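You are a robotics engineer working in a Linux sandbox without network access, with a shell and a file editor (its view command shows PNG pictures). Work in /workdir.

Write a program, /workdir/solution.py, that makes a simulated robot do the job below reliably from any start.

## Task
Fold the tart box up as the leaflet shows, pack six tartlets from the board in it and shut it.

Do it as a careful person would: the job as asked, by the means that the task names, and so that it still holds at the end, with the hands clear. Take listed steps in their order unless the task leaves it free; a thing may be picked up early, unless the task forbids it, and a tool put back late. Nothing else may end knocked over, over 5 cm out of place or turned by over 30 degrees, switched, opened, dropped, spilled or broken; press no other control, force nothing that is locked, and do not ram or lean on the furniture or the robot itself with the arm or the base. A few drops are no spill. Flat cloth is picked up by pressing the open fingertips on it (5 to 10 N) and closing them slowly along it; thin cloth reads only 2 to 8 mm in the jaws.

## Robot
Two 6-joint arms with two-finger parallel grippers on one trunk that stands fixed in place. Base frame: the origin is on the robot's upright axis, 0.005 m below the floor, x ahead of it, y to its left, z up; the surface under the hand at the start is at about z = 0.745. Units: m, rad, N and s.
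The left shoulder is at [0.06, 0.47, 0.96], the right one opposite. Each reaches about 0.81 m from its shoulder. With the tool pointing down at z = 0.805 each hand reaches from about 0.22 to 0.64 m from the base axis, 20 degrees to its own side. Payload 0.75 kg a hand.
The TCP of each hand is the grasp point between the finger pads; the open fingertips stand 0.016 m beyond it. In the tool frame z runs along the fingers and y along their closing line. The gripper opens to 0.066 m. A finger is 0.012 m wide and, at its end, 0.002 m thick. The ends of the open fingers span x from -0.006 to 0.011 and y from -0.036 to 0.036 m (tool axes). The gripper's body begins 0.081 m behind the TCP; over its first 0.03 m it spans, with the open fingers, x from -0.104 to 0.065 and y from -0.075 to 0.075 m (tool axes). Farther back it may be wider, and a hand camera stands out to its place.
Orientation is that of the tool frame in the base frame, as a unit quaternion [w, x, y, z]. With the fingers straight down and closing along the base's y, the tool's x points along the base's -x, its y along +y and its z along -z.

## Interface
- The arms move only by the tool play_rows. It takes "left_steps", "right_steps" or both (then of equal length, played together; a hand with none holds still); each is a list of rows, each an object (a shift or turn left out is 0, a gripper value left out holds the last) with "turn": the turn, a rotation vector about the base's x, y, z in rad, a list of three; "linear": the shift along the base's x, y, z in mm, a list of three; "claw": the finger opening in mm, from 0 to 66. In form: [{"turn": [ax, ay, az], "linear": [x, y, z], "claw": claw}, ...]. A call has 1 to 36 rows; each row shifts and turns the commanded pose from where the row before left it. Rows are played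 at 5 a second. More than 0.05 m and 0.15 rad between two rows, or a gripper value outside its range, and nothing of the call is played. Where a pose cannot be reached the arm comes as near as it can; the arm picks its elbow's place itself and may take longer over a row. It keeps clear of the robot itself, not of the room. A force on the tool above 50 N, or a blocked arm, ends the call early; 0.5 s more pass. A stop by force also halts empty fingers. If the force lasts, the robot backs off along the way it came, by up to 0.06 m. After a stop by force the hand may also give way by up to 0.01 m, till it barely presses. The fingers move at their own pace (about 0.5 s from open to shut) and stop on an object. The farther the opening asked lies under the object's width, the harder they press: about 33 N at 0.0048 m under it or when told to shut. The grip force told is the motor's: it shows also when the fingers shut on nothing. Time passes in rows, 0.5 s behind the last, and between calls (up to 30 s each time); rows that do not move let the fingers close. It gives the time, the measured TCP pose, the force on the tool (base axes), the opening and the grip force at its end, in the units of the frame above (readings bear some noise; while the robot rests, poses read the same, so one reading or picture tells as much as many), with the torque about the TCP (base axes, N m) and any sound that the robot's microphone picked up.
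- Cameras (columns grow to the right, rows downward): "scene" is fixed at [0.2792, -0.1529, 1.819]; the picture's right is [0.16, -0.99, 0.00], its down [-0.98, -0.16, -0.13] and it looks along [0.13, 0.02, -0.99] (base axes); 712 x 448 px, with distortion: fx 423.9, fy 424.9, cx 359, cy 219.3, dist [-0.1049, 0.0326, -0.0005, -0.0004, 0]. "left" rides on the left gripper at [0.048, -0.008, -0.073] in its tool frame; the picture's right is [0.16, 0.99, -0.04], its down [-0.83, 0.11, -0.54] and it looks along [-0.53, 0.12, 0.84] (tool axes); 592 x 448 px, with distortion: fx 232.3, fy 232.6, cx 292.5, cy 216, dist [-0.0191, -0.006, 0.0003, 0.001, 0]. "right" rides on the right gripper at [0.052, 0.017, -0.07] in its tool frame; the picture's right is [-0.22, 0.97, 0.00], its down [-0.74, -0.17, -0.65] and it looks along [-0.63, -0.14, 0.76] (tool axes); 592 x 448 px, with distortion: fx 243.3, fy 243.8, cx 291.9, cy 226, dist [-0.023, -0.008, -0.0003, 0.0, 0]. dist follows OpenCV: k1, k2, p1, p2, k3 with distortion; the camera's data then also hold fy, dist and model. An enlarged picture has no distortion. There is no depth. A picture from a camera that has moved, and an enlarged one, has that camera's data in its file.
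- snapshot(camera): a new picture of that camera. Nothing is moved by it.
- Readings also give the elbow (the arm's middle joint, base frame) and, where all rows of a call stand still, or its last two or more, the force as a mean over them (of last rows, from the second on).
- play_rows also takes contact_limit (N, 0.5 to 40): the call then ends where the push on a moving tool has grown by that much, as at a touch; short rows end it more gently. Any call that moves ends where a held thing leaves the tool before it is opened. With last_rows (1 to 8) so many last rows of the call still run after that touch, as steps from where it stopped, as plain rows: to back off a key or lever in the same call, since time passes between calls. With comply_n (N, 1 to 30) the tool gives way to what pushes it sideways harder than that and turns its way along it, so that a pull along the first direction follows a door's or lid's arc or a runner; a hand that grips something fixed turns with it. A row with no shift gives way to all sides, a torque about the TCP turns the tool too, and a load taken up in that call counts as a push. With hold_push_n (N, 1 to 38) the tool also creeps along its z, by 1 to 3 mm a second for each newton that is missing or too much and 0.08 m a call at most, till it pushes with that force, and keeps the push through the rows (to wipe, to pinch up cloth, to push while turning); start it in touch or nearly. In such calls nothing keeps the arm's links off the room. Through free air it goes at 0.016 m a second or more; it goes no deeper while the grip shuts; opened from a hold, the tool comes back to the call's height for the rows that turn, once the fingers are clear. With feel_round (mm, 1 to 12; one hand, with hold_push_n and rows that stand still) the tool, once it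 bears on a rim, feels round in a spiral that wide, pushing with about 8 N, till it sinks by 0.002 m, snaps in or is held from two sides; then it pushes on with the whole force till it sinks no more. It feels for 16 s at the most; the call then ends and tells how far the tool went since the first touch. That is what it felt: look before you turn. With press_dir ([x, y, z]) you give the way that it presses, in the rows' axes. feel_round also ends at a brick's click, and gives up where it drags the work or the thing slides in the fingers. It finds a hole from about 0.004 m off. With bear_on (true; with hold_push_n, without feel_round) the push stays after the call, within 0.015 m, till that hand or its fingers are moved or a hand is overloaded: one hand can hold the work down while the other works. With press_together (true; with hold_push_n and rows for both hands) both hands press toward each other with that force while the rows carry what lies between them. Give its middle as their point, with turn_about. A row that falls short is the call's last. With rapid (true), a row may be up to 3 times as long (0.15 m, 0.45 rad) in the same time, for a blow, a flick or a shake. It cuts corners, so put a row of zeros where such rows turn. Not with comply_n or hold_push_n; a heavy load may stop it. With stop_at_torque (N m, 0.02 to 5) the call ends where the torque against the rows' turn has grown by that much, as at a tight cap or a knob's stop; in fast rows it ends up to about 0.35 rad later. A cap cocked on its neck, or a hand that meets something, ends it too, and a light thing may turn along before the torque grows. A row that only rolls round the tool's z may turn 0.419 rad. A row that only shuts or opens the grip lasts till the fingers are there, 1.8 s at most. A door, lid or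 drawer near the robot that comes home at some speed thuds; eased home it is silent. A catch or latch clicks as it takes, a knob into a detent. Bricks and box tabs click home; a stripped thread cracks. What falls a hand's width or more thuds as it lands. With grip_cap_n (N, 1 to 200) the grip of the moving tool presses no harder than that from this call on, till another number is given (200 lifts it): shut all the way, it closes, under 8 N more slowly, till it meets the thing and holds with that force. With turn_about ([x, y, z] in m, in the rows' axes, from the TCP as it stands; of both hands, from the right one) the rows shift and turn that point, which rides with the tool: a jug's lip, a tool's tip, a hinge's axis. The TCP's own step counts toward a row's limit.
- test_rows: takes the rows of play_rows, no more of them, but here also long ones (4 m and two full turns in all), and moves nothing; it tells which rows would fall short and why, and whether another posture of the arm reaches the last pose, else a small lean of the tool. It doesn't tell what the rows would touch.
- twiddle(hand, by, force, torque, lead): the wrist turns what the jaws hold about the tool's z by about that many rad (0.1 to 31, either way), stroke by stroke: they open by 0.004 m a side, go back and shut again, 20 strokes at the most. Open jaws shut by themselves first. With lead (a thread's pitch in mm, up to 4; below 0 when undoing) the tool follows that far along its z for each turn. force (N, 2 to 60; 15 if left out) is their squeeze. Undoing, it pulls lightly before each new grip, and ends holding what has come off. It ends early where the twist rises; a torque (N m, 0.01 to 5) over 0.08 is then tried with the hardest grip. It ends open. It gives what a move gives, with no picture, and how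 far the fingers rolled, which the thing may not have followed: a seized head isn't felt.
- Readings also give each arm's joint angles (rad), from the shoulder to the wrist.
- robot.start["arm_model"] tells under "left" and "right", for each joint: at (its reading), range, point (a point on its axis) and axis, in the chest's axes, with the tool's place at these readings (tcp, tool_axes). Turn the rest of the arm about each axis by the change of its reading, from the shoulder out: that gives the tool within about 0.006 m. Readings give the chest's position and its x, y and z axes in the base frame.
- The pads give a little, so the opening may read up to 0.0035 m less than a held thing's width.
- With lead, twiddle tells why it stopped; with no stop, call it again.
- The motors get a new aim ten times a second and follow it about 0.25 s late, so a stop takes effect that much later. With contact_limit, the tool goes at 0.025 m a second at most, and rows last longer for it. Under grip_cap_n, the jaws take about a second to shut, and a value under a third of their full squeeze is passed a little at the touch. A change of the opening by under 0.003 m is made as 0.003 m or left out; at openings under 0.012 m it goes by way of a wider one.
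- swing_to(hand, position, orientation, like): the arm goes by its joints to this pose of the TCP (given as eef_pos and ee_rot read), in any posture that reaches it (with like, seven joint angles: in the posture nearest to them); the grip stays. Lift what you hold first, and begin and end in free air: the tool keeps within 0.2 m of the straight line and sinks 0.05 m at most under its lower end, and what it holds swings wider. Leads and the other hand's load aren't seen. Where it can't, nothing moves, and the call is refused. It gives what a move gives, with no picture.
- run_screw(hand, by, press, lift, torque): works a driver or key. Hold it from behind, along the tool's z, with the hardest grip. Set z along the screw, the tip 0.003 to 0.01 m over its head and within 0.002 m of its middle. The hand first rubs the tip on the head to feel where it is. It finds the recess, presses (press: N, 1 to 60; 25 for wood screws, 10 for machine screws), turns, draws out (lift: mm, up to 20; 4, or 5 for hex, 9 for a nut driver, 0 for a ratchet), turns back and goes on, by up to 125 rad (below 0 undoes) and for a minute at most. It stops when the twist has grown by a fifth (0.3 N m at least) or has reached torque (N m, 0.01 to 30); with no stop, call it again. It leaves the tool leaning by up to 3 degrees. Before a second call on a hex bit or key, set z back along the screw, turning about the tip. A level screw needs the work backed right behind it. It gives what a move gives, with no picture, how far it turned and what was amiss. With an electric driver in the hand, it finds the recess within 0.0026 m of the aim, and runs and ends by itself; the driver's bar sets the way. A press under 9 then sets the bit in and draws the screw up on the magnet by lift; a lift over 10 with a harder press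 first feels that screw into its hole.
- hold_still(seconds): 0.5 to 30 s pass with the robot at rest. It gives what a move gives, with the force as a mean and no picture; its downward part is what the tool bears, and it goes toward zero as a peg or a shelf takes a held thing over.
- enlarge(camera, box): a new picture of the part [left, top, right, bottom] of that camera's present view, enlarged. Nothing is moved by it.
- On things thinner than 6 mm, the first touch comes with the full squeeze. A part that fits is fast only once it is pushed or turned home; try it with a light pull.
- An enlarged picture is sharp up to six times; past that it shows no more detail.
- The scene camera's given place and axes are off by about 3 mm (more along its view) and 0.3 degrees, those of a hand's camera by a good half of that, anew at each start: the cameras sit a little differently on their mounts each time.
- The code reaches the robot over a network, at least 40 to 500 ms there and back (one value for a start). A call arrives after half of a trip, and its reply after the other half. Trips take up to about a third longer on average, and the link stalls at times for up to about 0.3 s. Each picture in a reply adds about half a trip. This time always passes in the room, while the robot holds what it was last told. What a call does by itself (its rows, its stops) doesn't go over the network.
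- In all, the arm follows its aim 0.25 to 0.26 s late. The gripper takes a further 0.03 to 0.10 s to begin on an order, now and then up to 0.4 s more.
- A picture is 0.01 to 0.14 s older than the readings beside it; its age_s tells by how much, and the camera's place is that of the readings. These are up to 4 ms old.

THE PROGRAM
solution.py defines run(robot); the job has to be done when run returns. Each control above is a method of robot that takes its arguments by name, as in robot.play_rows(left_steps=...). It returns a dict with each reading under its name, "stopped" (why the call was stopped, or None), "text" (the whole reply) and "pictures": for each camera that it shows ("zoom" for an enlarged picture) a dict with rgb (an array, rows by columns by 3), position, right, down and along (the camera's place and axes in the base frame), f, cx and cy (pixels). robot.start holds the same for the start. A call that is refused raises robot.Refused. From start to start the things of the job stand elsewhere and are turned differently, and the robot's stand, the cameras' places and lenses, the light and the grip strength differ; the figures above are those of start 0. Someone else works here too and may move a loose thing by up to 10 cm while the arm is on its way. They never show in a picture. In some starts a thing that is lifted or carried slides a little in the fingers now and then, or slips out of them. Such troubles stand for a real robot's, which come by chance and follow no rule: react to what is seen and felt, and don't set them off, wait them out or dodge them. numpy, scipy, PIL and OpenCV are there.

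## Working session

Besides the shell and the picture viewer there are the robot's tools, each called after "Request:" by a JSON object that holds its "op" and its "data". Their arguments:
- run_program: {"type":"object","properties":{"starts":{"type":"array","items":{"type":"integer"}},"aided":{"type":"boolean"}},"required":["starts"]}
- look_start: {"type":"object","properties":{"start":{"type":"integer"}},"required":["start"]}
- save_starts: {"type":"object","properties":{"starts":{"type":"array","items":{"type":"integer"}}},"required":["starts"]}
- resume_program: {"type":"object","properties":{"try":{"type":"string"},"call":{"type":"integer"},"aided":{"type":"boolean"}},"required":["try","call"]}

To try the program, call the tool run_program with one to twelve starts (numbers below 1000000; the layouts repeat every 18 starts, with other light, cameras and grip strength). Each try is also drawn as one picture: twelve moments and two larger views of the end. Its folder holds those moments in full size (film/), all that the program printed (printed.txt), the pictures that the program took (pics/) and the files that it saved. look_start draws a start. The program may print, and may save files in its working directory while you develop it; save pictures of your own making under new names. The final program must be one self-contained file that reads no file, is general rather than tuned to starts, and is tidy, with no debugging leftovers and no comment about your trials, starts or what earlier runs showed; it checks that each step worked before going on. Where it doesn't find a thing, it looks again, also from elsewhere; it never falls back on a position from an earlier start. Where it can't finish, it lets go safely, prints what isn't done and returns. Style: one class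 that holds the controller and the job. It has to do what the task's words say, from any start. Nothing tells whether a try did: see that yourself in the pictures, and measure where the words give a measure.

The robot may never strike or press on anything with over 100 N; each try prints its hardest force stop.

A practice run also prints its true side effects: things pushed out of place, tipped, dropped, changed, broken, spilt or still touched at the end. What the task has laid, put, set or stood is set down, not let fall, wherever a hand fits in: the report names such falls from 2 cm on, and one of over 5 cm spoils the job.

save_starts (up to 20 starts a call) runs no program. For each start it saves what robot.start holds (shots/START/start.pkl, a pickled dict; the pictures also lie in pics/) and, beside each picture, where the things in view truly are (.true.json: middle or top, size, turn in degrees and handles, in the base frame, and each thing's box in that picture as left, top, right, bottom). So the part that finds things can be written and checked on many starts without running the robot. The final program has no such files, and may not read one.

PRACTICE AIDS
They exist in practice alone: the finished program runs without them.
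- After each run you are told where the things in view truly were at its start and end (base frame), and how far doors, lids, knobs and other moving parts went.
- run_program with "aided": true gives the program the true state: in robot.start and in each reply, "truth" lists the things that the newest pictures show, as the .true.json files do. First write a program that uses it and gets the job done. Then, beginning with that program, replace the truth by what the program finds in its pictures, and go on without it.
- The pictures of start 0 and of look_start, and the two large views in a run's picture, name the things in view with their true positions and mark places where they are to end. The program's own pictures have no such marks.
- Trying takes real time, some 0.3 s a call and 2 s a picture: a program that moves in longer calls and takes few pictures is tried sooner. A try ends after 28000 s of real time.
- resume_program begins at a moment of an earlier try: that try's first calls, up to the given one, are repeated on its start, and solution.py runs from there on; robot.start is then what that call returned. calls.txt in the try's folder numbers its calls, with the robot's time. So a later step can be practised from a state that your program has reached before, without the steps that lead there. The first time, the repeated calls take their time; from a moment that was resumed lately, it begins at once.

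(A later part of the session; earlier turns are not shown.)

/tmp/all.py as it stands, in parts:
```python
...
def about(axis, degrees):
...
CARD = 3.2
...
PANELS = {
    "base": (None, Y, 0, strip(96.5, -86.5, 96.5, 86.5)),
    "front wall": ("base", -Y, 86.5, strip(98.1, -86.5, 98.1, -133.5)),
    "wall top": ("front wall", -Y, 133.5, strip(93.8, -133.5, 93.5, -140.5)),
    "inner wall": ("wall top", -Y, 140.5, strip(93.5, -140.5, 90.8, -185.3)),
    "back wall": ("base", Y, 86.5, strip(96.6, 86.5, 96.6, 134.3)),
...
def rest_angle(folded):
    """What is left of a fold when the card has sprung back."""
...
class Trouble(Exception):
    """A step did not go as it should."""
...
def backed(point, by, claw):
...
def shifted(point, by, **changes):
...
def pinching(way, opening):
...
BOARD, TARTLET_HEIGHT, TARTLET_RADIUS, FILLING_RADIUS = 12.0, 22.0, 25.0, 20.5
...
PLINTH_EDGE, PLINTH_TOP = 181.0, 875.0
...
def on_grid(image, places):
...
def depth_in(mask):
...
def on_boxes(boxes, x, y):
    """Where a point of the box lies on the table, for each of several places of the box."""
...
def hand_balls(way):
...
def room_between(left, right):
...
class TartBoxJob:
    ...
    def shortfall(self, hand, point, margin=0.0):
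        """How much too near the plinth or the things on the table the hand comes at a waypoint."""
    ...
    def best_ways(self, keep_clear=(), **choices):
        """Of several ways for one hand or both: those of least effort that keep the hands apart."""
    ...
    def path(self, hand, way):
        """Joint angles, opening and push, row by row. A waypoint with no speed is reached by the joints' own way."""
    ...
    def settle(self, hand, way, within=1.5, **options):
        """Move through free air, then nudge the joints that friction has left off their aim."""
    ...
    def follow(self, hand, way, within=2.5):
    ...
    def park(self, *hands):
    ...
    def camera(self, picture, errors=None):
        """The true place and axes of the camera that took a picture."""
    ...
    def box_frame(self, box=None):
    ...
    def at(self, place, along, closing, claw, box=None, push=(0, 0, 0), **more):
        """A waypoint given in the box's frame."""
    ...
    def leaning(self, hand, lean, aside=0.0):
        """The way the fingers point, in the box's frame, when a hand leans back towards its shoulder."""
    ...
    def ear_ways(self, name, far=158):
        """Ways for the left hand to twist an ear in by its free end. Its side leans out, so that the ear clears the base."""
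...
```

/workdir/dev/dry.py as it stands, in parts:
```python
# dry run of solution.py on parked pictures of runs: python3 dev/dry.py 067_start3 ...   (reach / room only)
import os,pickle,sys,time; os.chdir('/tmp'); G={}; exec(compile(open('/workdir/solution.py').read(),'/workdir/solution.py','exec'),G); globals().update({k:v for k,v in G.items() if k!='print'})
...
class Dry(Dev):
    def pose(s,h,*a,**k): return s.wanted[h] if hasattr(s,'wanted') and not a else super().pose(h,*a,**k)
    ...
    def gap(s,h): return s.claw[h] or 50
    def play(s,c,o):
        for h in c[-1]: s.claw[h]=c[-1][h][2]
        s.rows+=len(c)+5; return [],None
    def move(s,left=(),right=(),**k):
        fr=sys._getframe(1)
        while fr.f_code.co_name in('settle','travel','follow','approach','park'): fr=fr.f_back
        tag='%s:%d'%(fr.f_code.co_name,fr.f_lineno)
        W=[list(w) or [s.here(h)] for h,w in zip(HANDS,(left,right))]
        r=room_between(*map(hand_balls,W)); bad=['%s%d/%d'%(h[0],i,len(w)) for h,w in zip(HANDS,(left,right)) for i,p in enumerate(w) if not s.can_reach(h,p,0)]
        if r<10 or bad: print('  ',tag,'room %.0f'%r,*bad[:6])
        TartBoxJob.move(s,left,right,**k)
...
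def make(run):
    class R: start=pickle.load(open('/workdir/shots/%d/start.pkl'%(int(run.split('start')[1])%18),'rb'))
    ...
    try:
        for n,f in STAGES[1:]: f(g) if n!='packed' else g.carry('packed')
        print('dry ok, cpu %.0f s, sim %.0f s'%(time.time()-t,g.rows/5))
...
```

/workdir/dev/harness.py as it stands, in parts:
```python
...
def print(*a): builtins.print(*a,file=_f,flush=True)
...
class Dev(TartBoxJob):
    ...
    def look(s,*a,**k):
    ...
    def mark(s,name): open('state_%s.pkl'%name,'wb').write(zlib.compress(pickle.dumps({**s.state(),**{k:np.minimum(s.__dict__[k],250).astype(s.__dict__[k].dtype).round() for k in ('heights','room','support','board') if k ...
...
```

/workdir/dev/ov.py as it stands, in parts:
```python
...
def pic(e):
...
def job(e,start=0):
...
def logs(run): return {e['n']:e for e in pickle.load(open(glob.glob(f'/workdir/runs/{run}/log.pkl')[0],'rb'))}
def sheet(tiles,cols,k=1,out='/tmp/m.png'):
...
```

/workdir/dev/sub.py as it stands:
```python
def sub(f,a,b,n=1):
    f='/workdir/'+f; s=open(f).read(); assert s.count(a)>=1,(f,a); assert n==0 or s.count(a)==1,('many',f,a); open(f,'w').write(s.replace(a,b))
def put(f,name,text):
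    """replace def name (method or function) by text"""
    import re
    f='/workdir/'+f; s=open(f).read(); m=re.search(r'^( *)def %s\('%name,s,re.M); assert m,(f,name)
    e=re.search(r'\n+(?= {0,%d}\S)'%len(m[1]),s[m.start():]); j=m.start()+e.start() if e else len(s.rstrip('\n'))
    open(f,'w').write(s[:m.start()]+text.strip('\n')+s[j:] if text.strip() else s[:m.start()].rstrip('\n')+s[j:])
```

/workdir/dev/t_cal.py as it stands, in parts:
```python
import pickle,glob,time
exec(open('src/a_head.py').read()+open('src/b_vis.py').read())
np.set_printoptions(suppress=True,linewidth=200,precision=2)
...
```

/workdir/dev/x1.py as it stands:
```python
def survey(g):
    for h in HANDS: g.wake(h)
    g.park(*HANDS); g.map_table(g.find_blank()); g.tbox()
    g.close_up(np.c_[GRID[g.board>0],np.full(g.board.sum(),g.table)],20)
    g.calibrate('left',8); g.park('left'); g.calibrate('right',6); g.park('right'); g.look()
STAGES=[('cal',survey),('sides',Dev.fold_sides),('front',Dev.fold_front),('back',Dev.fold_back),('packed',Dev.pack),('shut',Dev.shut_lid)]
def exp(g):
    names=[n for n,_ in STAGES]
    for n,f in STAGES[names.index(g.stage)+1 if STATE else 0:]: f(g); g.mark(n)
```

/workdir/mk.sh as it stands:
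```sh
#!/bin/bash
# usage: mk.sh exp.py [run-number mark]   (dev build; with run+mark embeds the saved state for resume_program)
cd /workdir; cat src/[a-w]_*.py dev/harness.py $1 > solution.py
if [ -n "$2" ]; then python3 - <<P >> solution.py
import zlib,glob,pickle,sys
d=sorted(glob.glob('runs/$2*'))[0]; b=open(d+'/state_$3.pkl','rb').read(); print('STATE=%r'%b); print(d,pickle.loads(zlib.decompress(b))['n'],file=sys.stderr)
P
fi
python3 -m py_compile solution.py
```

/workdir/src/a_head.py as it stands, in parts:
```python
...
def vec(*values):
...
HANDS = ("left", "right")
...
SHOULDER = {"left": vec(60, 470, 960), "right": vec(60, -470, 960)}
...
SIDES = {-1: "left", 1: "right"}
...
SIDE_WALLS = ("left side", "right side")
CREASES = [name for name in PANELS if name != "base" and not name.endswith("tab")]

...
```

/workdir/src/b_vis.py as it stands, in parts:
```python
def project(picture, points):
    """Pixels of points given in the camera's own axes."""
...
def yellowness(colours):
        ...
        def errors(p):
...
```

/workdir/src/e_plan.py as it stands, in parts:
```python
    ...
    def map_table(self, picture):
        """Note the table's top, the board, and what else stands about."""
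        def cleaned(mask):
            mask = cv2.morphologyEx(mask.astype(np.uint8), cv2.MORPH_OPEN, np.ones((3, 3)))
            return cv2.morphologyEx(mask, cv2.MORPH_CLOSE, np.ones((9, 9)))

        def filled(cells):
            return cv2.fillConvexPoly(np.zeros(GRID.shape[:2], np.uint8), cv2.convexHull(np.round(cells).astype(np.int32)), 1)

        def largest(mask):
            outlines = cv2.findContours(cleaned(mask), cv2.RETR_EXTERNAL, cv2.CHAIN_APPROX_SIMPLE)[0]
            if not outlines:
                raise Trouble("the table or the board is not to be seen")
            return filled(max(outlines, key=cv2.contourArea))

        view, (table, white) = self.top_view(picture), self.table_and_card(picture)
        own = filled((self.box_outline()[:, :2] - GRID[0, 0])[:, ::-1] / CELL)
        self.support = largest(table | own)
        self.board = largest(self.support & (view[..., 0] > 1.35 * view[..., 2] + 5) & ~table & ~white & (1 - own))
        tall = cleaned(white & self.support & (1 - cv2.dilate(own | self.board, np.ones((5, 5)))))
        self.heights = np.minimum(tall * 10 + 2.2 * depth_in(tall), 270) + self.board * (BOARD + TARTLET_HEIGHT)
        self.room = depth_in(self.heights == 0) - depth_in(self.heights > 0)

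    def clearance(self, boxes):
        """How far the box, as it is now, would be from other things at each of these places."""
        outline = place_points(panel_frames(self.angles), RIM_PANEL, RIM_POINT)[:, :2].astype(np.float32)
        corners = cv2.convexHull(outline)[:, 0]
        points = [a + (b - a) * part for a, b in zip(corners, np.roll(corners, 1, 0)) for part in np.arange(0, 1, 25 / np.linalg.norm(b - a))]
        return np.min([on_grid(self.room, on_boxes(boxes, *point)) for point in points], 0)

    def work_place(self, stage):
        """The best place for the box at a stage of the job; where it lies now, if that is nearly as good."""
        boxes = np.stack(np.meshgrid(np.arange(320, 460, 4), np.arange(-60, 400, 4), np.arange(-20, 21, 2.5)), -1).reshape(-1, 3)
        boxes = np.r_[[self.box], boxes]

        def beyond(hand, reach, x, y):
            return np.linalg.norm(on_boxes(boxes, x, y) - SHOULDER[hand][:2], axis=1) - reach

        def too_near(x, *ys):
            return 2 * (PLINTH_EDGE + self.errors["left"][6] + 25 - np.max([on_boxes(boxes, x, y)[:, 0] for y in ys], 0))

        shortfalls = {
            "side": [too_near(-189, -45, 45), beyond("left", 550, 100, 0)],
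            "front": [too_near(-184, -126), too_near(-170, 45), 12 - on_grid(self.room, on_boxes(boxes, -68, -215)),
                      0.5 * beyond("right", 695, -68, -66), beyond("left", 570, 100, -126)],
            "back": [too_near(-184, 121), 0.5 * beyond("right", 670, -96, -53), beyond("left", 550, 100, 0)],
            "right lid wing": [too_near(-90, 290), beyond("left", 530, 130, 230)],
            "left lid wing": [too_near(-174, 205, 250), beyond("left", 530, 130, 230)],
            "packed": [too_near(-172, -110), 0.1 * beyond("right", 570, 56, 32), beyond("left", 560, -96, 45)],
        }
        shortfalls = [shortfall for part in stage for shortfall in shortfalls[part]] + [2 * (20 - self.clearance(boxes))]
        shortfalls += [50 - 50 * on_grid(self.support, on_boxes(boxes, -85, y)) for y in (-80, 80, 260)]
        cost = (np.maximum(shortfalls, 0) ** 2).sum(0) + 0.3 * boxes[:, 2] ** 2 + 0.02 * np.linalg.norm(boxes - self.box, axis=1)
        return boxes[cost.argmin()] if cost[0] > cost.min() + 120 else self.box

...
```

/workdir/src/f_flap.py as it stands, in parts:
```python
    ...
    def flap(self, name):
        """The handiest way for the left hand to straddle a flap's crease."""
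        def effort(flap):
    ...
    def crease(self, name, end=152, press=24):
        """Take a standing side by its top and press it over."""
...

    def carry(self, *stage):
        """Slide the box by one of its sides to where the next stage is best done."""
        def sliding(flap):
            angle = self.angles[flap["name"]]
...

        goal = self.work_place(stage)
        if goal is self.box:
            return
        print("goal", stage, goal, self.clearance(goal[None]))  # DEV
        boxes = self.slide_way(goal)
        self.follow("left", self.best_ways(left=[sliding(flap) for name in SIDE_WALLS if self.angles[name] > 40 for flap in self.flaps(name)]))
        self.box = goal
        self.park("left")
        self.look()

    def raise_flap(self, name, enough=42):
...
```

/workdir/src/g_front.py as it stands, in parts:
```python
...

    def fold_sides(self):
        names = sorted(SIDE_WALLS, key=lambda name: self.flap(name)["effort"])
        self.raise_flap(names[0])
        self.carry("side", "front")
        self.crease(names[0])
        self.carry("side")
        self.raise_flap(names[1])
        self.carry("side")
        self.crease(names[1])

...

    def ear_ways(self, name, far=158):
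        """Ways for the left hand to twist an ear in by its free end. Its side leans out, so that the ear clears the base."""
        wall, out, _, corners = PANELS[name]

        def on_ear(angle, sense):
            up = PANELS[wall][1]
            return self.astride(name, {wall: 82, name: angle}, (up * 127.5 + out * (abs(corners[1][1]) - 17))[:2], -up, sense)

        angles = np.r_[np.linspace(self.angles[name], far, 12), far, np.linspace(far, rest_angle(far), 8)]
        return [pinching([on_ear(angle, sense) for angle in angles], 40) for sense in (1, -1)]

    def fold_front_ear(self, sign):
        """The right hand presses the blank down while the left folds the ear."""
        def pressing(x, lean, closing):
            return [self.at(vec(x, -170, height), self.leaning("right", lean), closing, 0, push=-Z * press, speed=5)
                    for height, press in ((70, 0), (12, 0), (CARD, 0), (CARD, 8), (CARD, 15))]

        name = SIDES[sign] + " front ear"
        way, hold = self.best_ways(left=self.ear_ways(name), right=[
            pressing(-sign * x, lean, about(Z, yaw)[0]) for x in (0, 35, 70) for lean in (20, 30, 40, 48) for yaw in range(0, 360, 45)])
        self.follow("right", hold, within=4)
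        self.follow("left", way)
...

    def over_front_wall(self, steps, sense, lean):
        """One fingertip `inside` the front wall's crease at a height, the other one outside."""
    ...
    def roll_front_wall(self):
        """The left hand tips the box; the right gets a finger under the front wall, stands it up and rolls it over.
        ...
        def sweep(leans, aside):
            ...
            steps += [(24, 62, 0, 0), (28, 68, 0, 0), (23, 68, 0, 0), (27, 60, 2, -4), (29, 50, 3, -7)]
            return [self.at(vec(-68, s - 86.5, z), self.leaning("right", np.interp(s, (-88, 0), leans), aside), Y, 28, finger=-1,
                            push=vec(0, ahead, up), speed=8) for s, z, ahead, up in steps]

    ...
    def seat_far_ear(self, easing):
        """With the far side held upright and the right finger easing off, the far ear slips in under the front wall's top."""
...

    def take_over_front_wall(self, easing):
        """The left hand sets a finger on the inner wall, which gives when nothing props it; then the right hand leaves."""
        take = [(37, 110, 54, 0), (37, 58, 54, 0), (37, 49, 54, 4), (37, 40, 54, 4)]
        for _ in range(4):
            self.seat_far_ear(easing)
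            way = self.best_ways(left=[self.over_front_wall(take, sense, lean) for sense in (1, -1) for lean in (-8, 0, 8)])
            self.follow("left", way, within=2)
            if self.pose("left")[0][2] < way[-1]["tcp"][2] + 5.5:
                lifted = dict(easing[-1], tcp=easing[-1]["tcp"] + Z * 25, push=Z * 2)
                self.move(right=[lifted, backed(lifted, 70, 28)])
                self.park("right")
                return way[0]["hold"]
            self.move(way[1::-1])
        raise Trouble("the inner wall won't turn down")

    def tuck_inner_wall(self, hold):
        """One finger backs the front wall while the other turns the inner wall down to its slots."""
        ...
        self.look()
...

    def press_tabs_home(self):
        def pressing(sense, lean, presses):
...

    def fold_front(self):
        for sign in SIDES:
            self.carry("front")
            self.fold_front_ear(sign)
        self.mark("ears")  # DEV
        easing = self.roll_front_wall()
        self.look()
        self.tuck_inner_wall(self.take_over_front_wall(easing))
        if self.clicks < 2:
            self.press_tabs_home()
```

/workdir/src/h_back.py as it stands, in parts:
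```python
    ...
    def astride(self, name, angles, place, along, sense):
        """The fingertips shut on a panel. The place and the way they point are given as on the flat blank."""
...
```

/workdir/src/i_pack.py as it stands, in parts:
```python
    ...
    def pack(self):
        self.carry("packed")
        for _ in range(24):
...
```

View /tmp/m.png

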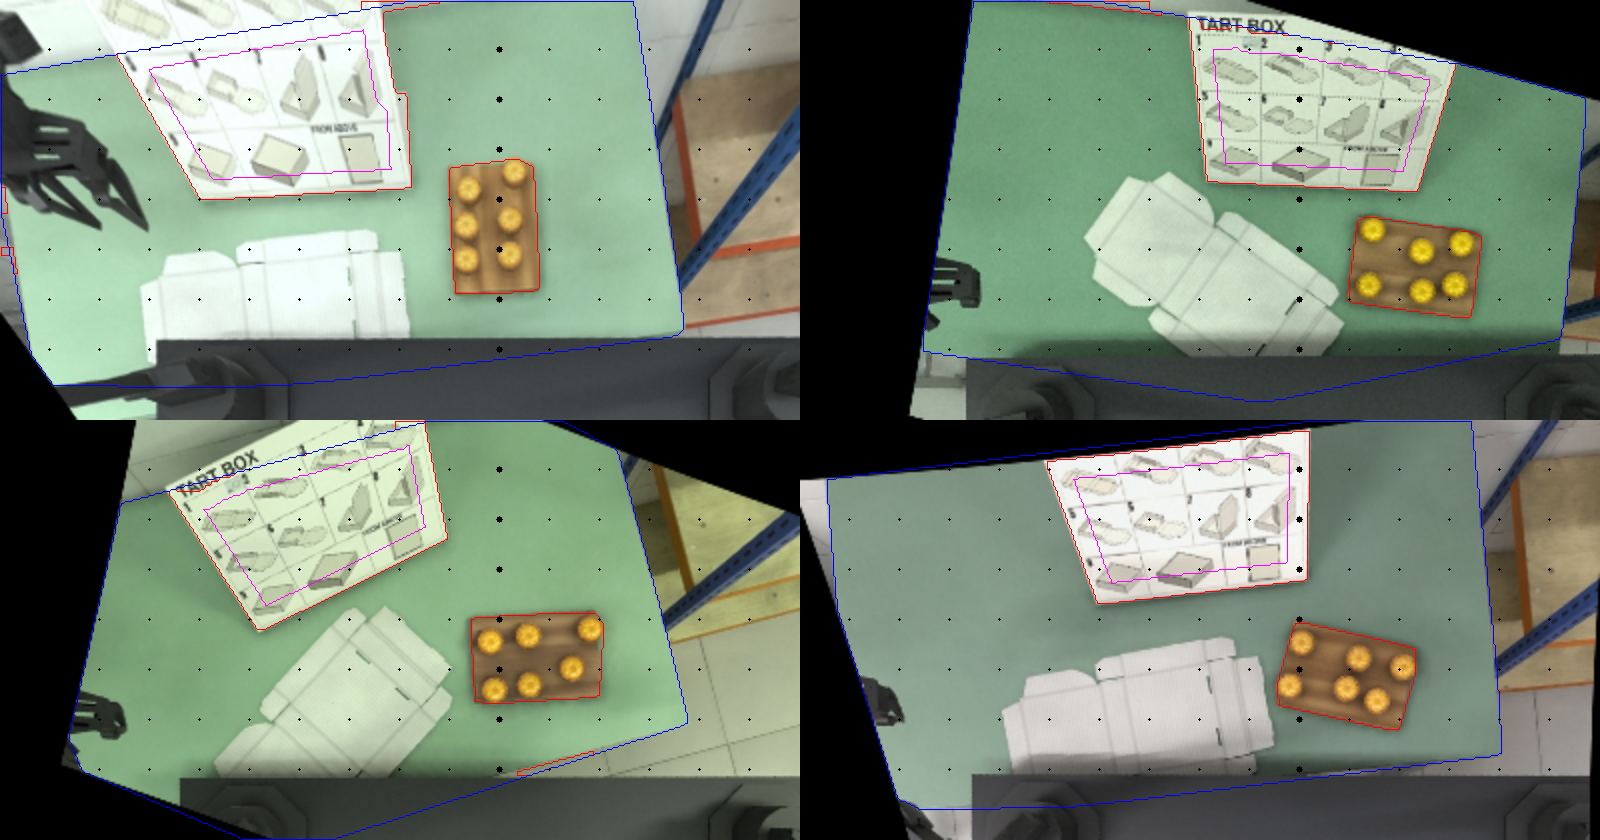

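```bash
cd /workdir && python3 - <<'E'
exec(open('dev/sub.py').read())
sub('src/e_plan.py','tall * 10 + 2.2 * depth_in(tall)','tall * 6 + 1.9 * depth_in(tall)')
put('src/e_plan.py','work_place','''
    def work_place(self, step, *later):
        """The best place for the box for a step of the job, and if may be for later ones; where it lies, if that will do."""
        boxes = np.stack(np.meshgrid(np.arange(300, 460, 4), np.arange(-60, 400, 4), np.arange(-20, 21, 2.5)), -1).reshape(-1, 3)
        boxes = np.r_[[self.box], boxes]

        def beyond(hand, reach, x, y):
            return np.linalg.norm(on_boxes(boxes, x, y) - SHOULDER[hand][:2] - self.errors[hand][6:8], axis=1) - reach

        def too_near(x, *ys):
            return 2 * (PLINTH_EDGE + self.errors["left"][6] + 25 - np.max([on_boxes(boxes, x, y)[:, 0] for y in ys], 0))

        def too_low(x, y, height):
            return (on_grid(self.heights, on_boxes(boxes, x, y)) - height) / 2

        shortfalls = {
            "left side": [too_near(-189, -45, 45)],
            "right side": [too_near(-125, 0), beyond("left", 550, 110, 0), too_low(185, 0, 90)],
            "left front ear": [too_near(-184, -126), 0.5 * beyond("right", 690, 50, -170)],
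            "right front ear": [beyond("left", 552, 100, -126), too_low(195, -100, 90)],
            "front": [too_near(-170, 45), 12 - on_grid(self.room, on_boxes(boxes, -68, -215)), 0.5 * beyond("right", 700, -68, -66),
                      2 * beyond("right", 745, -68, -66), beyond("left", 560, 96, 0), too_low(170, 0, 100)],
            "back": [too_near(-184, 121), 0.5 * beyond("right", 670, -96, -53), beyond("left", 550, 100, 0)],
            "right lid wing": [too_near(-90, 290), beyond("left", 530, 130, 230)],
            "left lid wing": [too_near(-174, 205, 250), beyond("left", 530, 130, 230)],
            "packing": [too_near(-172, -110), 0.1 * beyond("right", 570, 56, 32), beyond("left", 560, -96, 45)],
        }
        general = [2 * (16 - self.clearance(boxes))] + [50 - 50 * on_grid(self.support, on_boxes(boxes, -85, y)) for y in (-80, 80, 260)]
        cost = (np.maximum(shortfalls[step] + general, 0) ** 2).sum(0) + 0.3 * boxes[:, 2] ** 2
        if cost[0] < cost.min() + 120:
            return self.box
        cost += sum(0.1 * (np.maximum(shortfalls[name], 0) ** 2).sum(0) for name in later) + 1000 * (cost > cost.min() + 50)
        return boxes[(cost + 0.02 * np.linalg.norm(boxes - self.box, axis=1)).argmin()]
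''')
sub('src/f_flap.py','def carry(self, *stage):','def carry(self, *steps):')
sub('src/f_flap.py','to where the next stage is best done','to where the next steps are best done')
sub('src/f_flap.py','self.work_place(stage)','self.work_place(*steps)')
sub('src/f_flap.py','print("goal", stage,','print("goal", steps[0],')
sub('src/i_pack.py','self.carry("packed")','self.carry("packing")')
sub('dev/dry.py',"g.carry('packed')","g.carry('packing')")
put('src/g_front.py','fold_sides','''
    def fold_sides(self):
        for name in sorted(SIDE_WALLS, key=lambda name: self.flap(name)["effort"]):
            self.carry(name, *FRONT_STEPS)
            self.raise_flap(name)
            self.carry(name, *FRONT_STEPS)
            self.crease(name)
''')
sub('src/f_flap.py','''        if goal is self.box:
            return
''','''        handles = [name for name in SIDE_WALLS if self.angles[name] > 40]
        if goal is self.box or not handles:
            return
''')
sub('src/f_flap.py','for name in SIDE_WALLS if self.angles[name] > 40 for flap','for name in handles for flap')
sub('src/a_head.py','CREASES = ','FRONT_STEPS = SIDE_WALLS + ("left front ear", "right front ear", "front")\nCREASES = ')
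sub('src/g_front.py','for lean in (20, 30, 40, 48)','for lean in (20, 30, 36, 42, 48)')
sub('src/g_front.py','''        name = SIDES[sign] + " front ear"
''','''        name = SIDES[sign] + " front ear"
        self.carry(name, "front")
''')
sub('src/g_front.py','aside), Y, 28, finger=-1','aside), Y, 40, finger=-1')
put('src/g_front.py','take_over_front_wall','''
    def take_over_front_wall(self, easing):
        """The left hand sets a finger on the inner wall, which gives when nothing props it; then the right hand lifts off."""
        take = [(37, 110, 54, 0), (37, 58, 54, 0), (37, 49, 54, 4), (37, 40, 54, 4)]
        for _ in range(6):
            self.seat_far_ear(easing)
            way = self.best_ways(left=[self.over_front_wall(take, sense, lean) for sense in (1, -1) for lean in (-8, 0, 8)])
            self.follow("left", way, within=2)
            if self.pose("left")[0][2] < way[-1]["tcp"][2] + 5.5:
                self.move(right=[shifted(easing[-1], Z * 25, push=Z * 2), backed(shifted(easing[-1], Z * 25), 30, 40)])
                return way[0]["hold"]
            self.move(way[1::-1])
        raise Trouble("the inner wall won't turn down")
''')
put('src/g_front.py','tuck_inner_wall','''
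    def tuck_inner_wall(self, hold, axes):
        """The left hand pinches the inner wall against the front wall, over its slots; the right presses the tabs home."""
        def pressing(steps):
            return [self.at(vec(-68, -74, height), axes[:, 2] @ box_axes, axes[:, 1] @ box_axes, 40, finger=-1,
                            push=vec(0, 0.15, -1) * press, speed=5) for height, press in steps]

        down = [(36, 34, 48, 4), (34, 28, 40, 3), (30, 25, 32, 2), (26, 23, 27, 2), (23, 18, 23.5, 2), (22, 12, 23.5, 3), (22, 10, 23.5, 4)]
        squeeze = [(20, 10, 0, 2), (14, 12, 0, 1)] + [(10, 14, 0, 0)] * 5
        self.look()
        box_axes, clicks = self.box_frame()[1], self.clicks
        self.move(self.over_front_wall(down, *hold))
        for _ in range(8):
            self.move(self.over_front_wall(squeeze, *hold))
            if self.gap("left") < 10.5:
                break
        for _ in range(3):
            self.move(self.over_front_wall([(10, 13, 0, press) for press in (0, 8, 16, 16, 16)], *hold))
            self.settle("right", pressing([(62, 0)]), 2)
            for press in (8, 16, 24, 32):
                self.move(right=pressing([(50, press / 2)] + [(50, press)] * 4))
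                if self.clicks >= clicks + 2:
                    break
            self.move(self.over_front_wall([(10, 13, 0, 0), (11, 13, 12, 0), (14, 13, 18, 0)] + [(22, 13, 36, 0)] * 3, *hold))
            if self.clicks >= clicks + 2:
                break
            self.move(right=pressing([(50, 0), (62, 0)]))
        self.move(self.over_front_wall([(22, 70, 36, 0)], *hold))
        self.move(right=pressing([(50, 0), (80, 0)]))
        self.angles["inner wall"] = 90
        self.park(*HANDS)
        self.look({"front wall": 10})
        if self.clicks < clicks + 2:
            raise Trouble("the front wall's tabs won't click home")
''')
put('src/g_front.py','press_tabs_home','')
put('src/g_front.py','fold_front','''
    def fold_front(self):
        for sign in SIDES:
            self.fold_front_ear(sign)
        self.carry("front")
        self.mark("ears")  # DEV
        easing = self.roll_front_wall()
        self.look()
        self.tuck_inner_wall(self.take_over_front_wall(easing), easing[-1]["axes"])
''')
sub('dev/dry.py',"s.rows+=len(c)+5;","s.rows+=len(c)+5; s.clicks+=1;")
E
./mk.sh dev/x1.py && python3 dev/dry.py 067_start11 067_start5 095_start{3,4,9,12,16} 2>&1 | cut -c1-200
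```

```text
067_start11
goal right side [368. 304.   5.] [16.]
goal left side [384. 300.  10.] [11.2]
   hold_down:877 room 619 l3/4
goal left front ear [376.  304.    7.5] [16.]
plan 363 -23
   fold_front_ear:1022 room 479 r6/7
   fold_front_ear:1022 room 513 r0/3 r1/3 r2/3
goal right front ear [372. 304.   5.] [16.]
goal front [380.  304.    7.5] [16.]
   tuck_inner_wall:1101 room 47 l2/7 l3/7 l4/7 l5/7 l6/7
   tuck_inner_wall:1103 room 44 l0/7 l1/7 l2/7 l3/7 l4/7 l5/7
   tuck_inner_wall:1103 room 44 l0/7 l1/7 l2/7 l3/7 l4/7 l5/7
   tuck_inner_wall:1103 room 44 l0/7 l1/7 l2/7 l3/7 l4/7 l5/7
   tuck_inner_wall:1103 room 44 l0/7 l1/7 l2/7 l3/7 l4/7 l5/7
   tuck_inner_wall:1103 room 44 l0/7 l1/7 l2/7 l3/7 l4/7 l5/7
   tuck_inner_wall:1103 room 44 l0/7 l1/7 l2/7 l3/7 l4/7 l5/7
   tuck_inner_wall:1103 room 44 l0/7 l1/7 l2/7 l3/7 l4/7 l5/7
   tuck_inner_wall:1103 room 44 l0/7 l1/7 l2/7 l3/7 l4/7 l5/7
   tuck_inner_wall:1107 room 44 l0/5 l1/5 l2/5 l3/5 l4/5
   tuck_inner_wall:1113 room 31 l0/6 l1/6 l2/6 l3/6 l4/6 l5/6
goal back [404. 204.  10.] [8.]
plan 226 115
   fold_back_ears:1165 room 77 l7/8
goal right lid wing [356. 204.   0.] [16.]
goal left lid wing [388. 204.   0.] [16.]
goal back [396. 204.   0.] [16.]
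dry ok, cpu 17 s, sim 728 s
067_start5
goal right side [380. 252.   0.] [26.4]
plan 65 -2
plan 65 -2
plan 64 3
   take_over_front_wall:1084 room 5
   take_over_front_wall:1084 room 3
   take_over_front_wall:1086 room 6
   tuck_inner_wall:1118 room 8
   tuck_inner_wall:1120 room 8
goal back [380. 212.   0.] [51.2]
goal packing [360.    4.    2.5] [16.]
dry ok, cpu 15 s, sim 646 s
095_start3
goal left side [400.  252.   -2.5] [208.8]
plan 66 -1
plan 65 -4
   roll_front_wall:1064 room -1
   roll_front_wall:1065 room -1
goal back [400. 212.   0.] [244.]
goal packing [384. -60.   0.] [16.]
dry ok, cpu 15 s, sim 651 s
095_start4
goal right side [392.  264.    2.5] [16.]
plan 361 -5
   fold_front_ear:1022 room 521 r6/7
   fold_front_ear:1022 room 552 r0/3 r1/3 r2/3
plan 65 5
goal back [404. 152.   5.] [16.]
dry ok, cpu 13 s, sim 621 s
095_start9
goal right side [376.  268.   12.5] [16.]
goal left side [384. 268.  15.] [14.4]
goal left front ear [412.  -44.    7.5] [16.]
plan 20017 2
   fold_front_ear:1023 room 43 l7/9 l8/9
TROUBLE the left arm can't reach there ['<module>:34', 'fold_front:1127', 'fold_front_ear:1023', 'follow:591', 'approach:588', 'settle:550', 'move:20', 'move:525', 'path:507']
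095_start12
plan 63 -21
   fold_front_ear:1023 room -3
goal right front ear [384. 224.   0.] [94.3]
plan 65 1
plan 64 5
   take_over_front_wall:1084 room 7
   take_over_front_wall:1084 room 5
   take_over_front_wall:1086 room 10
goal back [400. 196.   0.] [156.8]
goal packing [376.  28.   5.] [16.8]
dry ok, cpu 14 s, sim 642 s
095_start16
goal left side [392.  252.    2.5] [20.]
plan 56 -15
plan 65 6
goal back [392. 208.   0.] [68.8]
goal packing [340. 120.  15.] [16.8]
plan 233 86
   shut_lid:1364 room 373 l2/4
dry ok, cpu 15 s, sim 639 s
```

```bash
cd /workdir && python3 - <<'E'
exec(open('dev/sub.py').read())
sub('src/e_plan.py','''        return np.min([on_grid(self.room''','''        points += [(0, y) for y in range(-80, 260, 40)]
        return np.min([on_grid(self.room''')
sub('src/e_plan.py','"left front ear": [too_near(-184, -126), ','"left front ear": [too_near(-184, -126), beyond("left", 560, -60, -126), ')
E
./mk.sh dev/x1.py; cat > /tmp/t.py <<'E'
import sys; sys.path.insert(0,'/workdir/dev')
from dry import *
for run,box in(('067_start11',(376,304,7.5)),('095_start4',(392,264,2.5))):
    g=make(run); g.box=vec(*box); g.angles.update({'left side':80,'right side':80})
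    L=g.ear_ways('left front ear'); print([round(g.effort('left',w)) for w in L]); R=[]
    for x in(0,35,70,85):
      for y in(-170,-140):
        for lean in(20,30,36,42,48):
          for aside in(0,20,-20):
            for yaw in range(0,360,45):
                w=[g.at(vec(x,y,h),g.leaning('right',lean,aside),about(Z,yaw)[0],0,push=-Z*p) for h,p in((70,0),(3,15))]
                e=g.effort('right',w)
                if e<400: R.append((round(e),[round(room_between(hand_balls(l),hand_balls(w))) for l in L],x,y,lean,aside,yaw))
    for r in sorted(R,key=lambda r:r[0]-max(r[1]))[:8]: print(r)
    for s in(1,-1):
        for lean in(-8,0,8): print(s,lean,[round(g.shortfall('left',p)) for p in g.over_front_wall([(37,40,54,4),(22,10,23,4)],s,lean)],end='; ')
E
python3 /tmp/t.py
```

```text
[11, 20000]
(48, [-52, -13], 0, -170, 36, 20, 180)
(48, [-63, -19], 0, -170, 36, 20, 225)
(48, [-48, -20], 0, -170, 30, 0, 0)
(46, [-35, -27], 0, -170, 30, 0, 315)
(49, [-51, -27], 35, -170, 36, -20, 90)
(48, [-51, -29], 0, -170, 36, 0, 225)
(45, [-50, -33], 0, -170, 30, 0, 225)
(45, [-57, -34], 0, -170, 30, 0, 270)
1 -8 [0, 3]; 1 0 [0, 0]; 1 8 [0, 0]; -1 -8 [0, 0]; -1 0 [0, 0]; -1 8 [0, 0]; [11, 20000]
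(48, [-11, 23], 85, -170, 36, 0, 180)
(48, [-21, 21], 85, -170, 36, 0, 225)
(48, [-18, 17], 70, -170, 30, 0, 0)
(45, [-22, 11], 35, -170, 30, 20, 270)
(48, [-24, 13], 70, -170, 36, 0, 180)
(48, [-28, 13], 85, -170, 36, -20, 270)
(48, [-25, 11], 35, -170, 30, 20, 0)
(48, [-28, 11], 35, -170, 36, 20, 180)
1 -8 [0, 0]; 1 0 [0, 0]; 1 8 [0, 0]; -1 -8 [0, 0]; -1 0 [0, 0]; -1 8 [0, 0]; 
```

```bash
cd /workdir && python3 - <<'E'
exec(open('dev/sub.py').read())
put('src/g_front.py','ear_ways','''
    def ear_ways(self, name, far=158):
        """Ways for the left hand to twist an ear in by its free end. Its side leans out, so that the ear clears the base."""
        wall, out, _, corners = PANELS[name]
        up = PANELS[wall][1]

        def twisting(first, sense):
            angles = np.r_[np.linspace(first, far, 12), far, np.linspace(far, rest_angle(far), 8)]
            way = pinching([self.astride(name, {wall: 82, name: angle}, (up * 127.5 + out * (abs(corners[1][1]) - 17))[:2], -up, sense)
                            for angle in angles], 40 if first == self.angles[name] else 54)
            # Where the wrist can't turn all the way, the open hand pushes the ear through the first part.
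            aside = self.box_frame()[1] @ (up * 0.62 - out * 0.14) * (first - self.angles[name])
            return [shifted(point, aside) for point in way[:2]] + [dict(way[1], speed=8)] + way[2:]

        return [twisting(first, sense) for first in (self.angles[name], max(self.angles[name], 52)) for sense in (1, -1)]
''')
sub('src/g_front.py','''        def pressing(x, lean, closing):
            return [self.at(vec(x, -170, height), self.leaning("right", lean), closing, 0, push=-Z * press, speed=5)
                    for height, press in ((70, 0), (12, 0), (CARD, 0), (CARD, 8), (CARD, 15))]''','''        def pressing(x, lean, aside, closing):
            return [self.at(vec(x, -170, height), self.leaning("right", lean, aside), closing, 0, push=-Z * press, speed=5)
                    for height, press in ((70, 0), (12, 0), (CARD, 0), (CARD, 8), (CARD, 15))]''')
sub('src/g_front.py','''            pressing(-sign * x, lean, about(Z, yaw)[0]) for x in (0, 35, 70) for lean in (20, 30, 36, 42, 48) for yaw in range(0, 360, 45)])''',
'''            pressing(-sign * x, lean, aside, about(Z, yaw)[0])
            for x in (0, 40, 75) for lean in (28, 36, 42, 48) for aside in (0, 15) for yaw in range(0, 360, 45)])''')
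sub('src/e_plan.py','''self.board * (BOARD + TARTLET_HEIGHT)''','''self.board * BOARD + tartlets * TARTLET_HEIGHT''')
sub('src/e_plan.py','''        self.heights = np.minimum''','''        tartlets = cv2.dilate(cleaned(yellowness(view) > 0.36) & self.support & (1 - own), np.ones((7, 7)))
        self.heights = np.minimum''')
sub('src/g_front.py','''for sense in (1, -1) for lean in (-8, 0, 8)])
            self.follow("left", way, within=2)''','''for sense in (1, -1) for lean in (-8, 0, 8)])[:-1]
            self.follow("left", way, within=2)''')
sub('src/g_front.py','(37, 40, 54, 4)]','(37, 40, 54, 4), (22, 10, 24, 4)]')
sub('dev/dry.py',"        if r<10 or bad: print(","        if (r<5 or bad) and tag!=getattr(s,'ltag',0): s.ltag=tag; print(")
E
./mk.sh dev/x1.py && python3 dev/dry.py 067_start11 095_start{4,9,12,16} 2>&1 | cut -c1-200; python3 dev/t_map.py 067_start11 095_start{0,3,4,6,9,12,16}; python3 -c "
import cv2; m=cv2.imread('/tmp/m.png'); cv2.imwrite('/tmp/m.png',cv2.resize(m,None,fx=.7,fy=.7,interpolation=cv2.INTER_AREA))"
```

```text
067_start11
goal right side [368. 304.   5.] [16.]
goal left side [388. 300.  10.] [8.]
goal left front ear [376.  304.    7.5] [16.]
plan 60 -2
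   fold_front_ear:1030 room 4
   fold_front_ear:1032 room -0
goal right front ear [372. 304.   5.] [16.]
goal front [380.  304.    7.5] [16.]
goal back [404. 204.  10.] [8.]
plan 226 115
   fold_back_ears:1172 room 77 l7/8
goal right lid wing [356. 204.   0.] [16.]
goal left lid wing [388. 204.   0.] [16.]
goal back [396. 204.   0.] [16.]
dry ok, cpu 20 s, sim 733 s
095_start4
goal right side [392.  264.    2.5] [16.]
plan 62 9
plan 65 5
goal back [404. 216.   5.] [16.]
goal packing [376.  152.    2.5] [16.]
dry ok, cpu 17 s, sim 640 s
095_start9
goal right side [376.  268.   12.5] [16.]
goal left side [384. 268.  15.] [14.4]
goal left front ear [372. 260.  10.] [12.]
plan 62 8
goal front [388.  280.   17.5] [16.]
plan 66 8
goal back [428. 184.  20.] [14.4]
goal right lid wing [348. 160.   0.] [16.]
goal left lid wing [356.  380.   -7.5] [16.]
goal back [412.  180.    7.5] [16.]
goal packing [376. 156.   5.] [16.]
dry ok, cpu 22 s, sim 730 s
095_start12
goal right front ear [384. 224.   0.] [94.3]
plan 65 1
plan 64 5
goal back [400. 196.   0.] [156.8]
goal packing [376.  28.   5.] [16.8]
dry ok, cpu 19 s, sim 641 s
095_start16
goal left side [392.  252.    2.5] [20.]
plan 65 6
goal back [392. 208.   0.] [68.8]
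goal packing [340. 120.  15.] [16.8]
plan 233 86
   shut_lid:1371 room 373 l2/4
dry ok, cpu 18 s, sim 638 s
```

View /tmp/m.png

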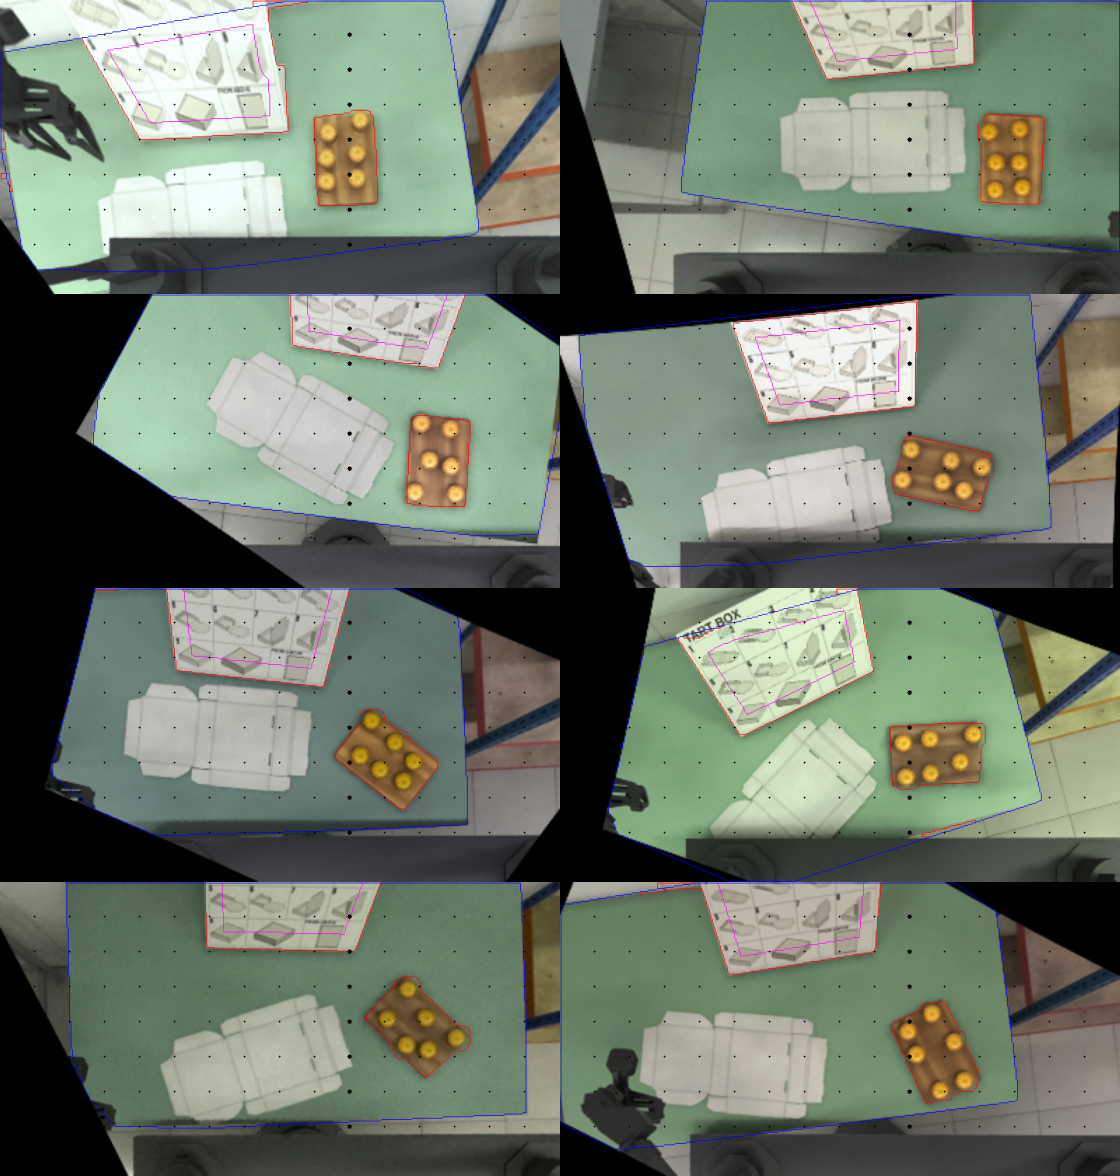

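```bash
cd /workdir && python3 - <<'E'
exec(open('dev/sub.py').read())
sub('src/e_plan.py','''+ 0.3 * boxes[:, 2] ** 2
        if cost[0] < cost.min() + 120:''','''+ 0.3 * (boxes[:, 2] ** 2 + np.linalg.norm(boxes - self.box, axis=1))
        if cost[0] < cost.min() + 100:''')
sub('src/e_plan.py','''boxes[(cost + 0.02 * np.linalg.norm(boxes - self.box, axis=1)).argmin()]''','boxes[cost.argmin()]')
E
for s in 0 6 12 17; do echo "-- $s"; sed -n '/mark back/,/mark packed/p' runs/095_start$s/out.txt | grep -v "look" | sed 's/array//g; s/; the commanded.*//' | cut -c1-140 | head -48; done
```

```text
-- 0
== mark back 269 t=861
goal ('packed',) [388. -60.   0.] [56.]
tarts [] 6
transfer right 19 [ 358.4 -319.4   12. ] 0 0 0
offset [([-1. , -1.2,  0. ])]
tarts [[1.0, -31.0]] 6
transfer right 20 [ 352.2 -243.7   12. ] 0 0 0
offset [([-2.1, -1. ,  0. ])]
tarts [[1.0, -32.0], [4.0, 34.0]] 6
transfer right 20 [ 519.7 -312.    12. ] 0 0 0
offset [([-0.4, -1.9,  0. ])]
tarts [[1.0, -32.0], [4.0, 34.0], [62.0, -29.0]] 6
transfer right 32 [ 428.1 -245.9   12. ] 180 -75 0
offset [([ 2., -3.,  0.])]
tarts [[1.0, -32.0], [4.0, 34.0], [52.0, 33.0], [63.0, -29.0]] 6
transfer right 19 [ 427. -311.   12.] 0 0 0
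offset [([-0.6, -1.8,  0. ])]
tarts [[-52.0, -29.0], [1.0, -32.0], [4.0, 34.0], [52.0, 33.0], [63.0, -29.0]] 6
transfer right 27 [ 512.  -227.1   12. ] 0 0 0
offset [([-0.6, -1.9,  0. ])]
tarts [[-52.0, -29.0], [-51.0, 35.0], [1.0, -32.0], [3.0, 34.0], [52.0, 33.0], [63.0, -28.0]] 6
== mark packed 390 t=1125
-- 6
== mark back 291 t=862
goal ('packed',) [360.  180.    7.5] [20.]
tarts [] 6
transfer left 40 [409.  -22.1  12. ] 187 90 -9
offset [([2. , 0.7, 0. ])]
  !! ['stopped in row 29 (left hand): the held thing left the tool
holds 0.0
tarts [[-4.0, -27.0]] 6
transfer left 66 [370.5 -76.9  12. ] 187 90 -18
offset [([0.6, 0.7, 0. ])]
  !! ['stopped in row 8 (left hand): the held thing left the tool
tarts [[-1.0, 33.0], [-4.0, -27.0]] 6
transfer left 74 [ 337.7 -141.3   12. ] 187 -60 36
offset [([2.8, 0. , 0. ])]
tarts [[-1.0, 33.0], [-3.0, -27.0], [52.0, -28.0]] 6
transfer left 99 [506.2 -54.2  12. ] 187 -45 27
offset []
tarts [[-1.0, 33.0], [-4.0, -27.0], [52.0, -28.0]] 6
transfer left 62 [423.4 -39.8  12. ] 187 90 -18
offset [([1.2, 0.6, 0. ])]
  !! ['stopped in row 8 (left hand): the held thing left the tool
tarts [[-1.0, 33.0], [-4.0, -27.0], [54.0, 32.0], [52.0, -28.0]] 6
transfer left 95 [ 445.8 -118.8   12. ] 187 105 -36
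offset [([-0.8,  0.5,  0. ])]
  !! ['stopped in row 7 (left hand): the held thing left the tool
holds 0.0
tarts [[-1.0, 33.0], [-4.0, -27.0], [54.0, 32.0], [52.0, -28.0]] 6
transfer left 94 [ 432.  -119.1   12. ] 187 90 -36
offset [([1.2, 1.1, 0. ])]
tarts [[-57.0, -30.0], [-1.0, 33.0], [-4.0, -27.0], [54.0, 32.0], [52.0, -28.0]] 6
transfer right 19 [ 393.  -170.5   12. ] 60 0 -9
offset [([ 0.3, -3.3,  0. ])]
tarts [[-56.0, -30.0], [-1.0, 33.0], [-4.0, -27.0], [54.0, 32.0], [52.0, -28.0]] 6
transfer left 43 [420.1   1.6  12. ] 7 0 -9
offset [([ 0.1, -1. ,  0. ])]
tarts [[-57.0, 33.0], [-56.0, -30.0], [-1.0, 33.0], [-4.0, -27.0], [54.0, 32.0], [52.0, -28.0]] 6
== mark packed 479 t=1262
-- 12
== mark back 272 t=771
goal ('packed',) [376.  32.   5.] [20.]
tarts [] 6
transfer right 26 [498.8 -95.5  12. ] 185 -30 0
offset [([ 3.2, -3.4,  0. ])]
tarts [[-1.0, -29.0]] 6
transfer right 79 [ 445.9 -287.1   12. ] 185 -45 18
offset [([ 2.2, -4. ,  0. ])]
  !! ['stopped in row 8 (right hand): the held thing left the tool
tarts [[-1.0, 35.0], [-1.0, -29.0]] 6
transfer right 46 [ 502.7 -203.3   12. ] 5 0 -18
offset [([-2.6, -2.5,  0. ])]
  !! ['stopped in row 8 (right hand): the held thing left the tool
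tarts [[-1.0, 35.0], [-1.0, -29.0], [61.0, -30.0]] 6
transfer left 97 [ 426.1 -148.4   12. ] 4 -75 -36
  !! ['left hand out of reach, approached as far as the arm can: row 29 (row 29: the arm is stretched; short by 0.021 m and 0.017 rad)']
TROUBLE an arm fell short ['run', 'exp', 'pack', 'transfer', 'approach', 'settle', 'move', 'move1', 'move']
== mark end 348 t=926
-- 17
== mark back 259 t=836
goal ('packed',) [352.  144.   12.5] [20.]
tarts [] 6
transfer left 40 [365.8 -68.5  12. ] 192 -45 9
offset [([2.3, 0. , 0. ])]
tarts [[1.0, -32.0]] 6
transfer left 50 [448.2 -52.6  12. ] 192 -45 18
offset [([2.6, 0.1, 0. ])]
  !! ['stopped in row 8 (left hand): the held thing left the tool
tarts [[1.0, -32.0]] 5
transfer left 75 [550.2  -3.   12. ] 12 -30 -36
offset [([-1.1,  0. ,  0. ])]
  !! ['stopped in row 8 (left hand): the held thing left the tool
tarts [[-1.0, 33.0], [1.0, -32.0]] 5
transfer left 125 [ 399. -148.   12.] 192 90 -36
offset [([ 0. , -0.8,  0. ])]
  !! ['stopped in row 7 (left hand): the held thing left the tool
tarts [[-1.0, 33.0], [1.0, -31.0], [59.0, -35.0]] 5
transfer left 88 [ 477.1 -115.6   12. ] 192 -60 36
offset []
tarts [[-1.0, 33.0], [1.0, -32.0], [59.0, -35.0]] 5
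transfer left 58 [509.1 -23.6  12. ] 192 -45 27
offset [([ 2.6, -0.7,  0. ])]
  !! ['stopped in row 8 (left hand): the held thing left the tool
tarts [[-1.0, 33.0], [1.0, -32.0], [51.0, 36.0], [59.0, -35.0]] 5
transfer right 109 [ 558.2 -103.5   12. ] 12 0 -27
offset [([-2.2, -1.8,  0. ])]
  !! ['stopped in row 8 (right hand): the held thing left the tool
tarts [[-52.0, -27.0], [-1.0, 33.0], [1.0, -32.0], [51.0, 36.0], [59.0, -35.0]] 5
TROUBLE a tartlet is out of reach ['run', 'exp', 'pack']
== mark end 409 t=1170
```

```bash
cd /workdir && cat > /tmp/t.py <<'E'
exec(open('/workdir/dev/ov.py').read())
T=[]
L=logs('095_start6'); K=[n for n in L if n>295 and L[n]['pic']['camera']!='scene']; print([(n,round(L[n]['gaps']['left'])) for n in K])
for n in K:
    if L[n]['gaps']['left']<60:
        j,p=job(L[n],6); tcp,ax=j.pose('left',p['motors']); eye,ca=j.camera(p); o=p['rgb'].copy()
        u=project(p,(tcp+ax@vec(3,0,7.5)-eye)@ca); cv2.circle(o,tuple(u.astype(int).tolist()),4,(255,0,0),-1); T.append(o)
L=logs('095_start17'); K=[n for n in L if n>262 and L[n]['pic']['camera']=='scene' and not L[n]['look'] and 'dist' not in L[n]['pic']]; print(K)
for n in K[1:3]: T.append(cv2.resize(pic(L[n])['rgb'],(592,448)))
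sheet(T,2)
E
python3 /tmp/t.py
```

```text
[(305, 66), (311, 44), (322, 66), (344, 66), (361, 66), (369, 66), (392, 66), (399, 43), (408, 66), (430, 66), (461, 66)]
[268, 288, 313, 333, 357, 366, 387, 409]
```

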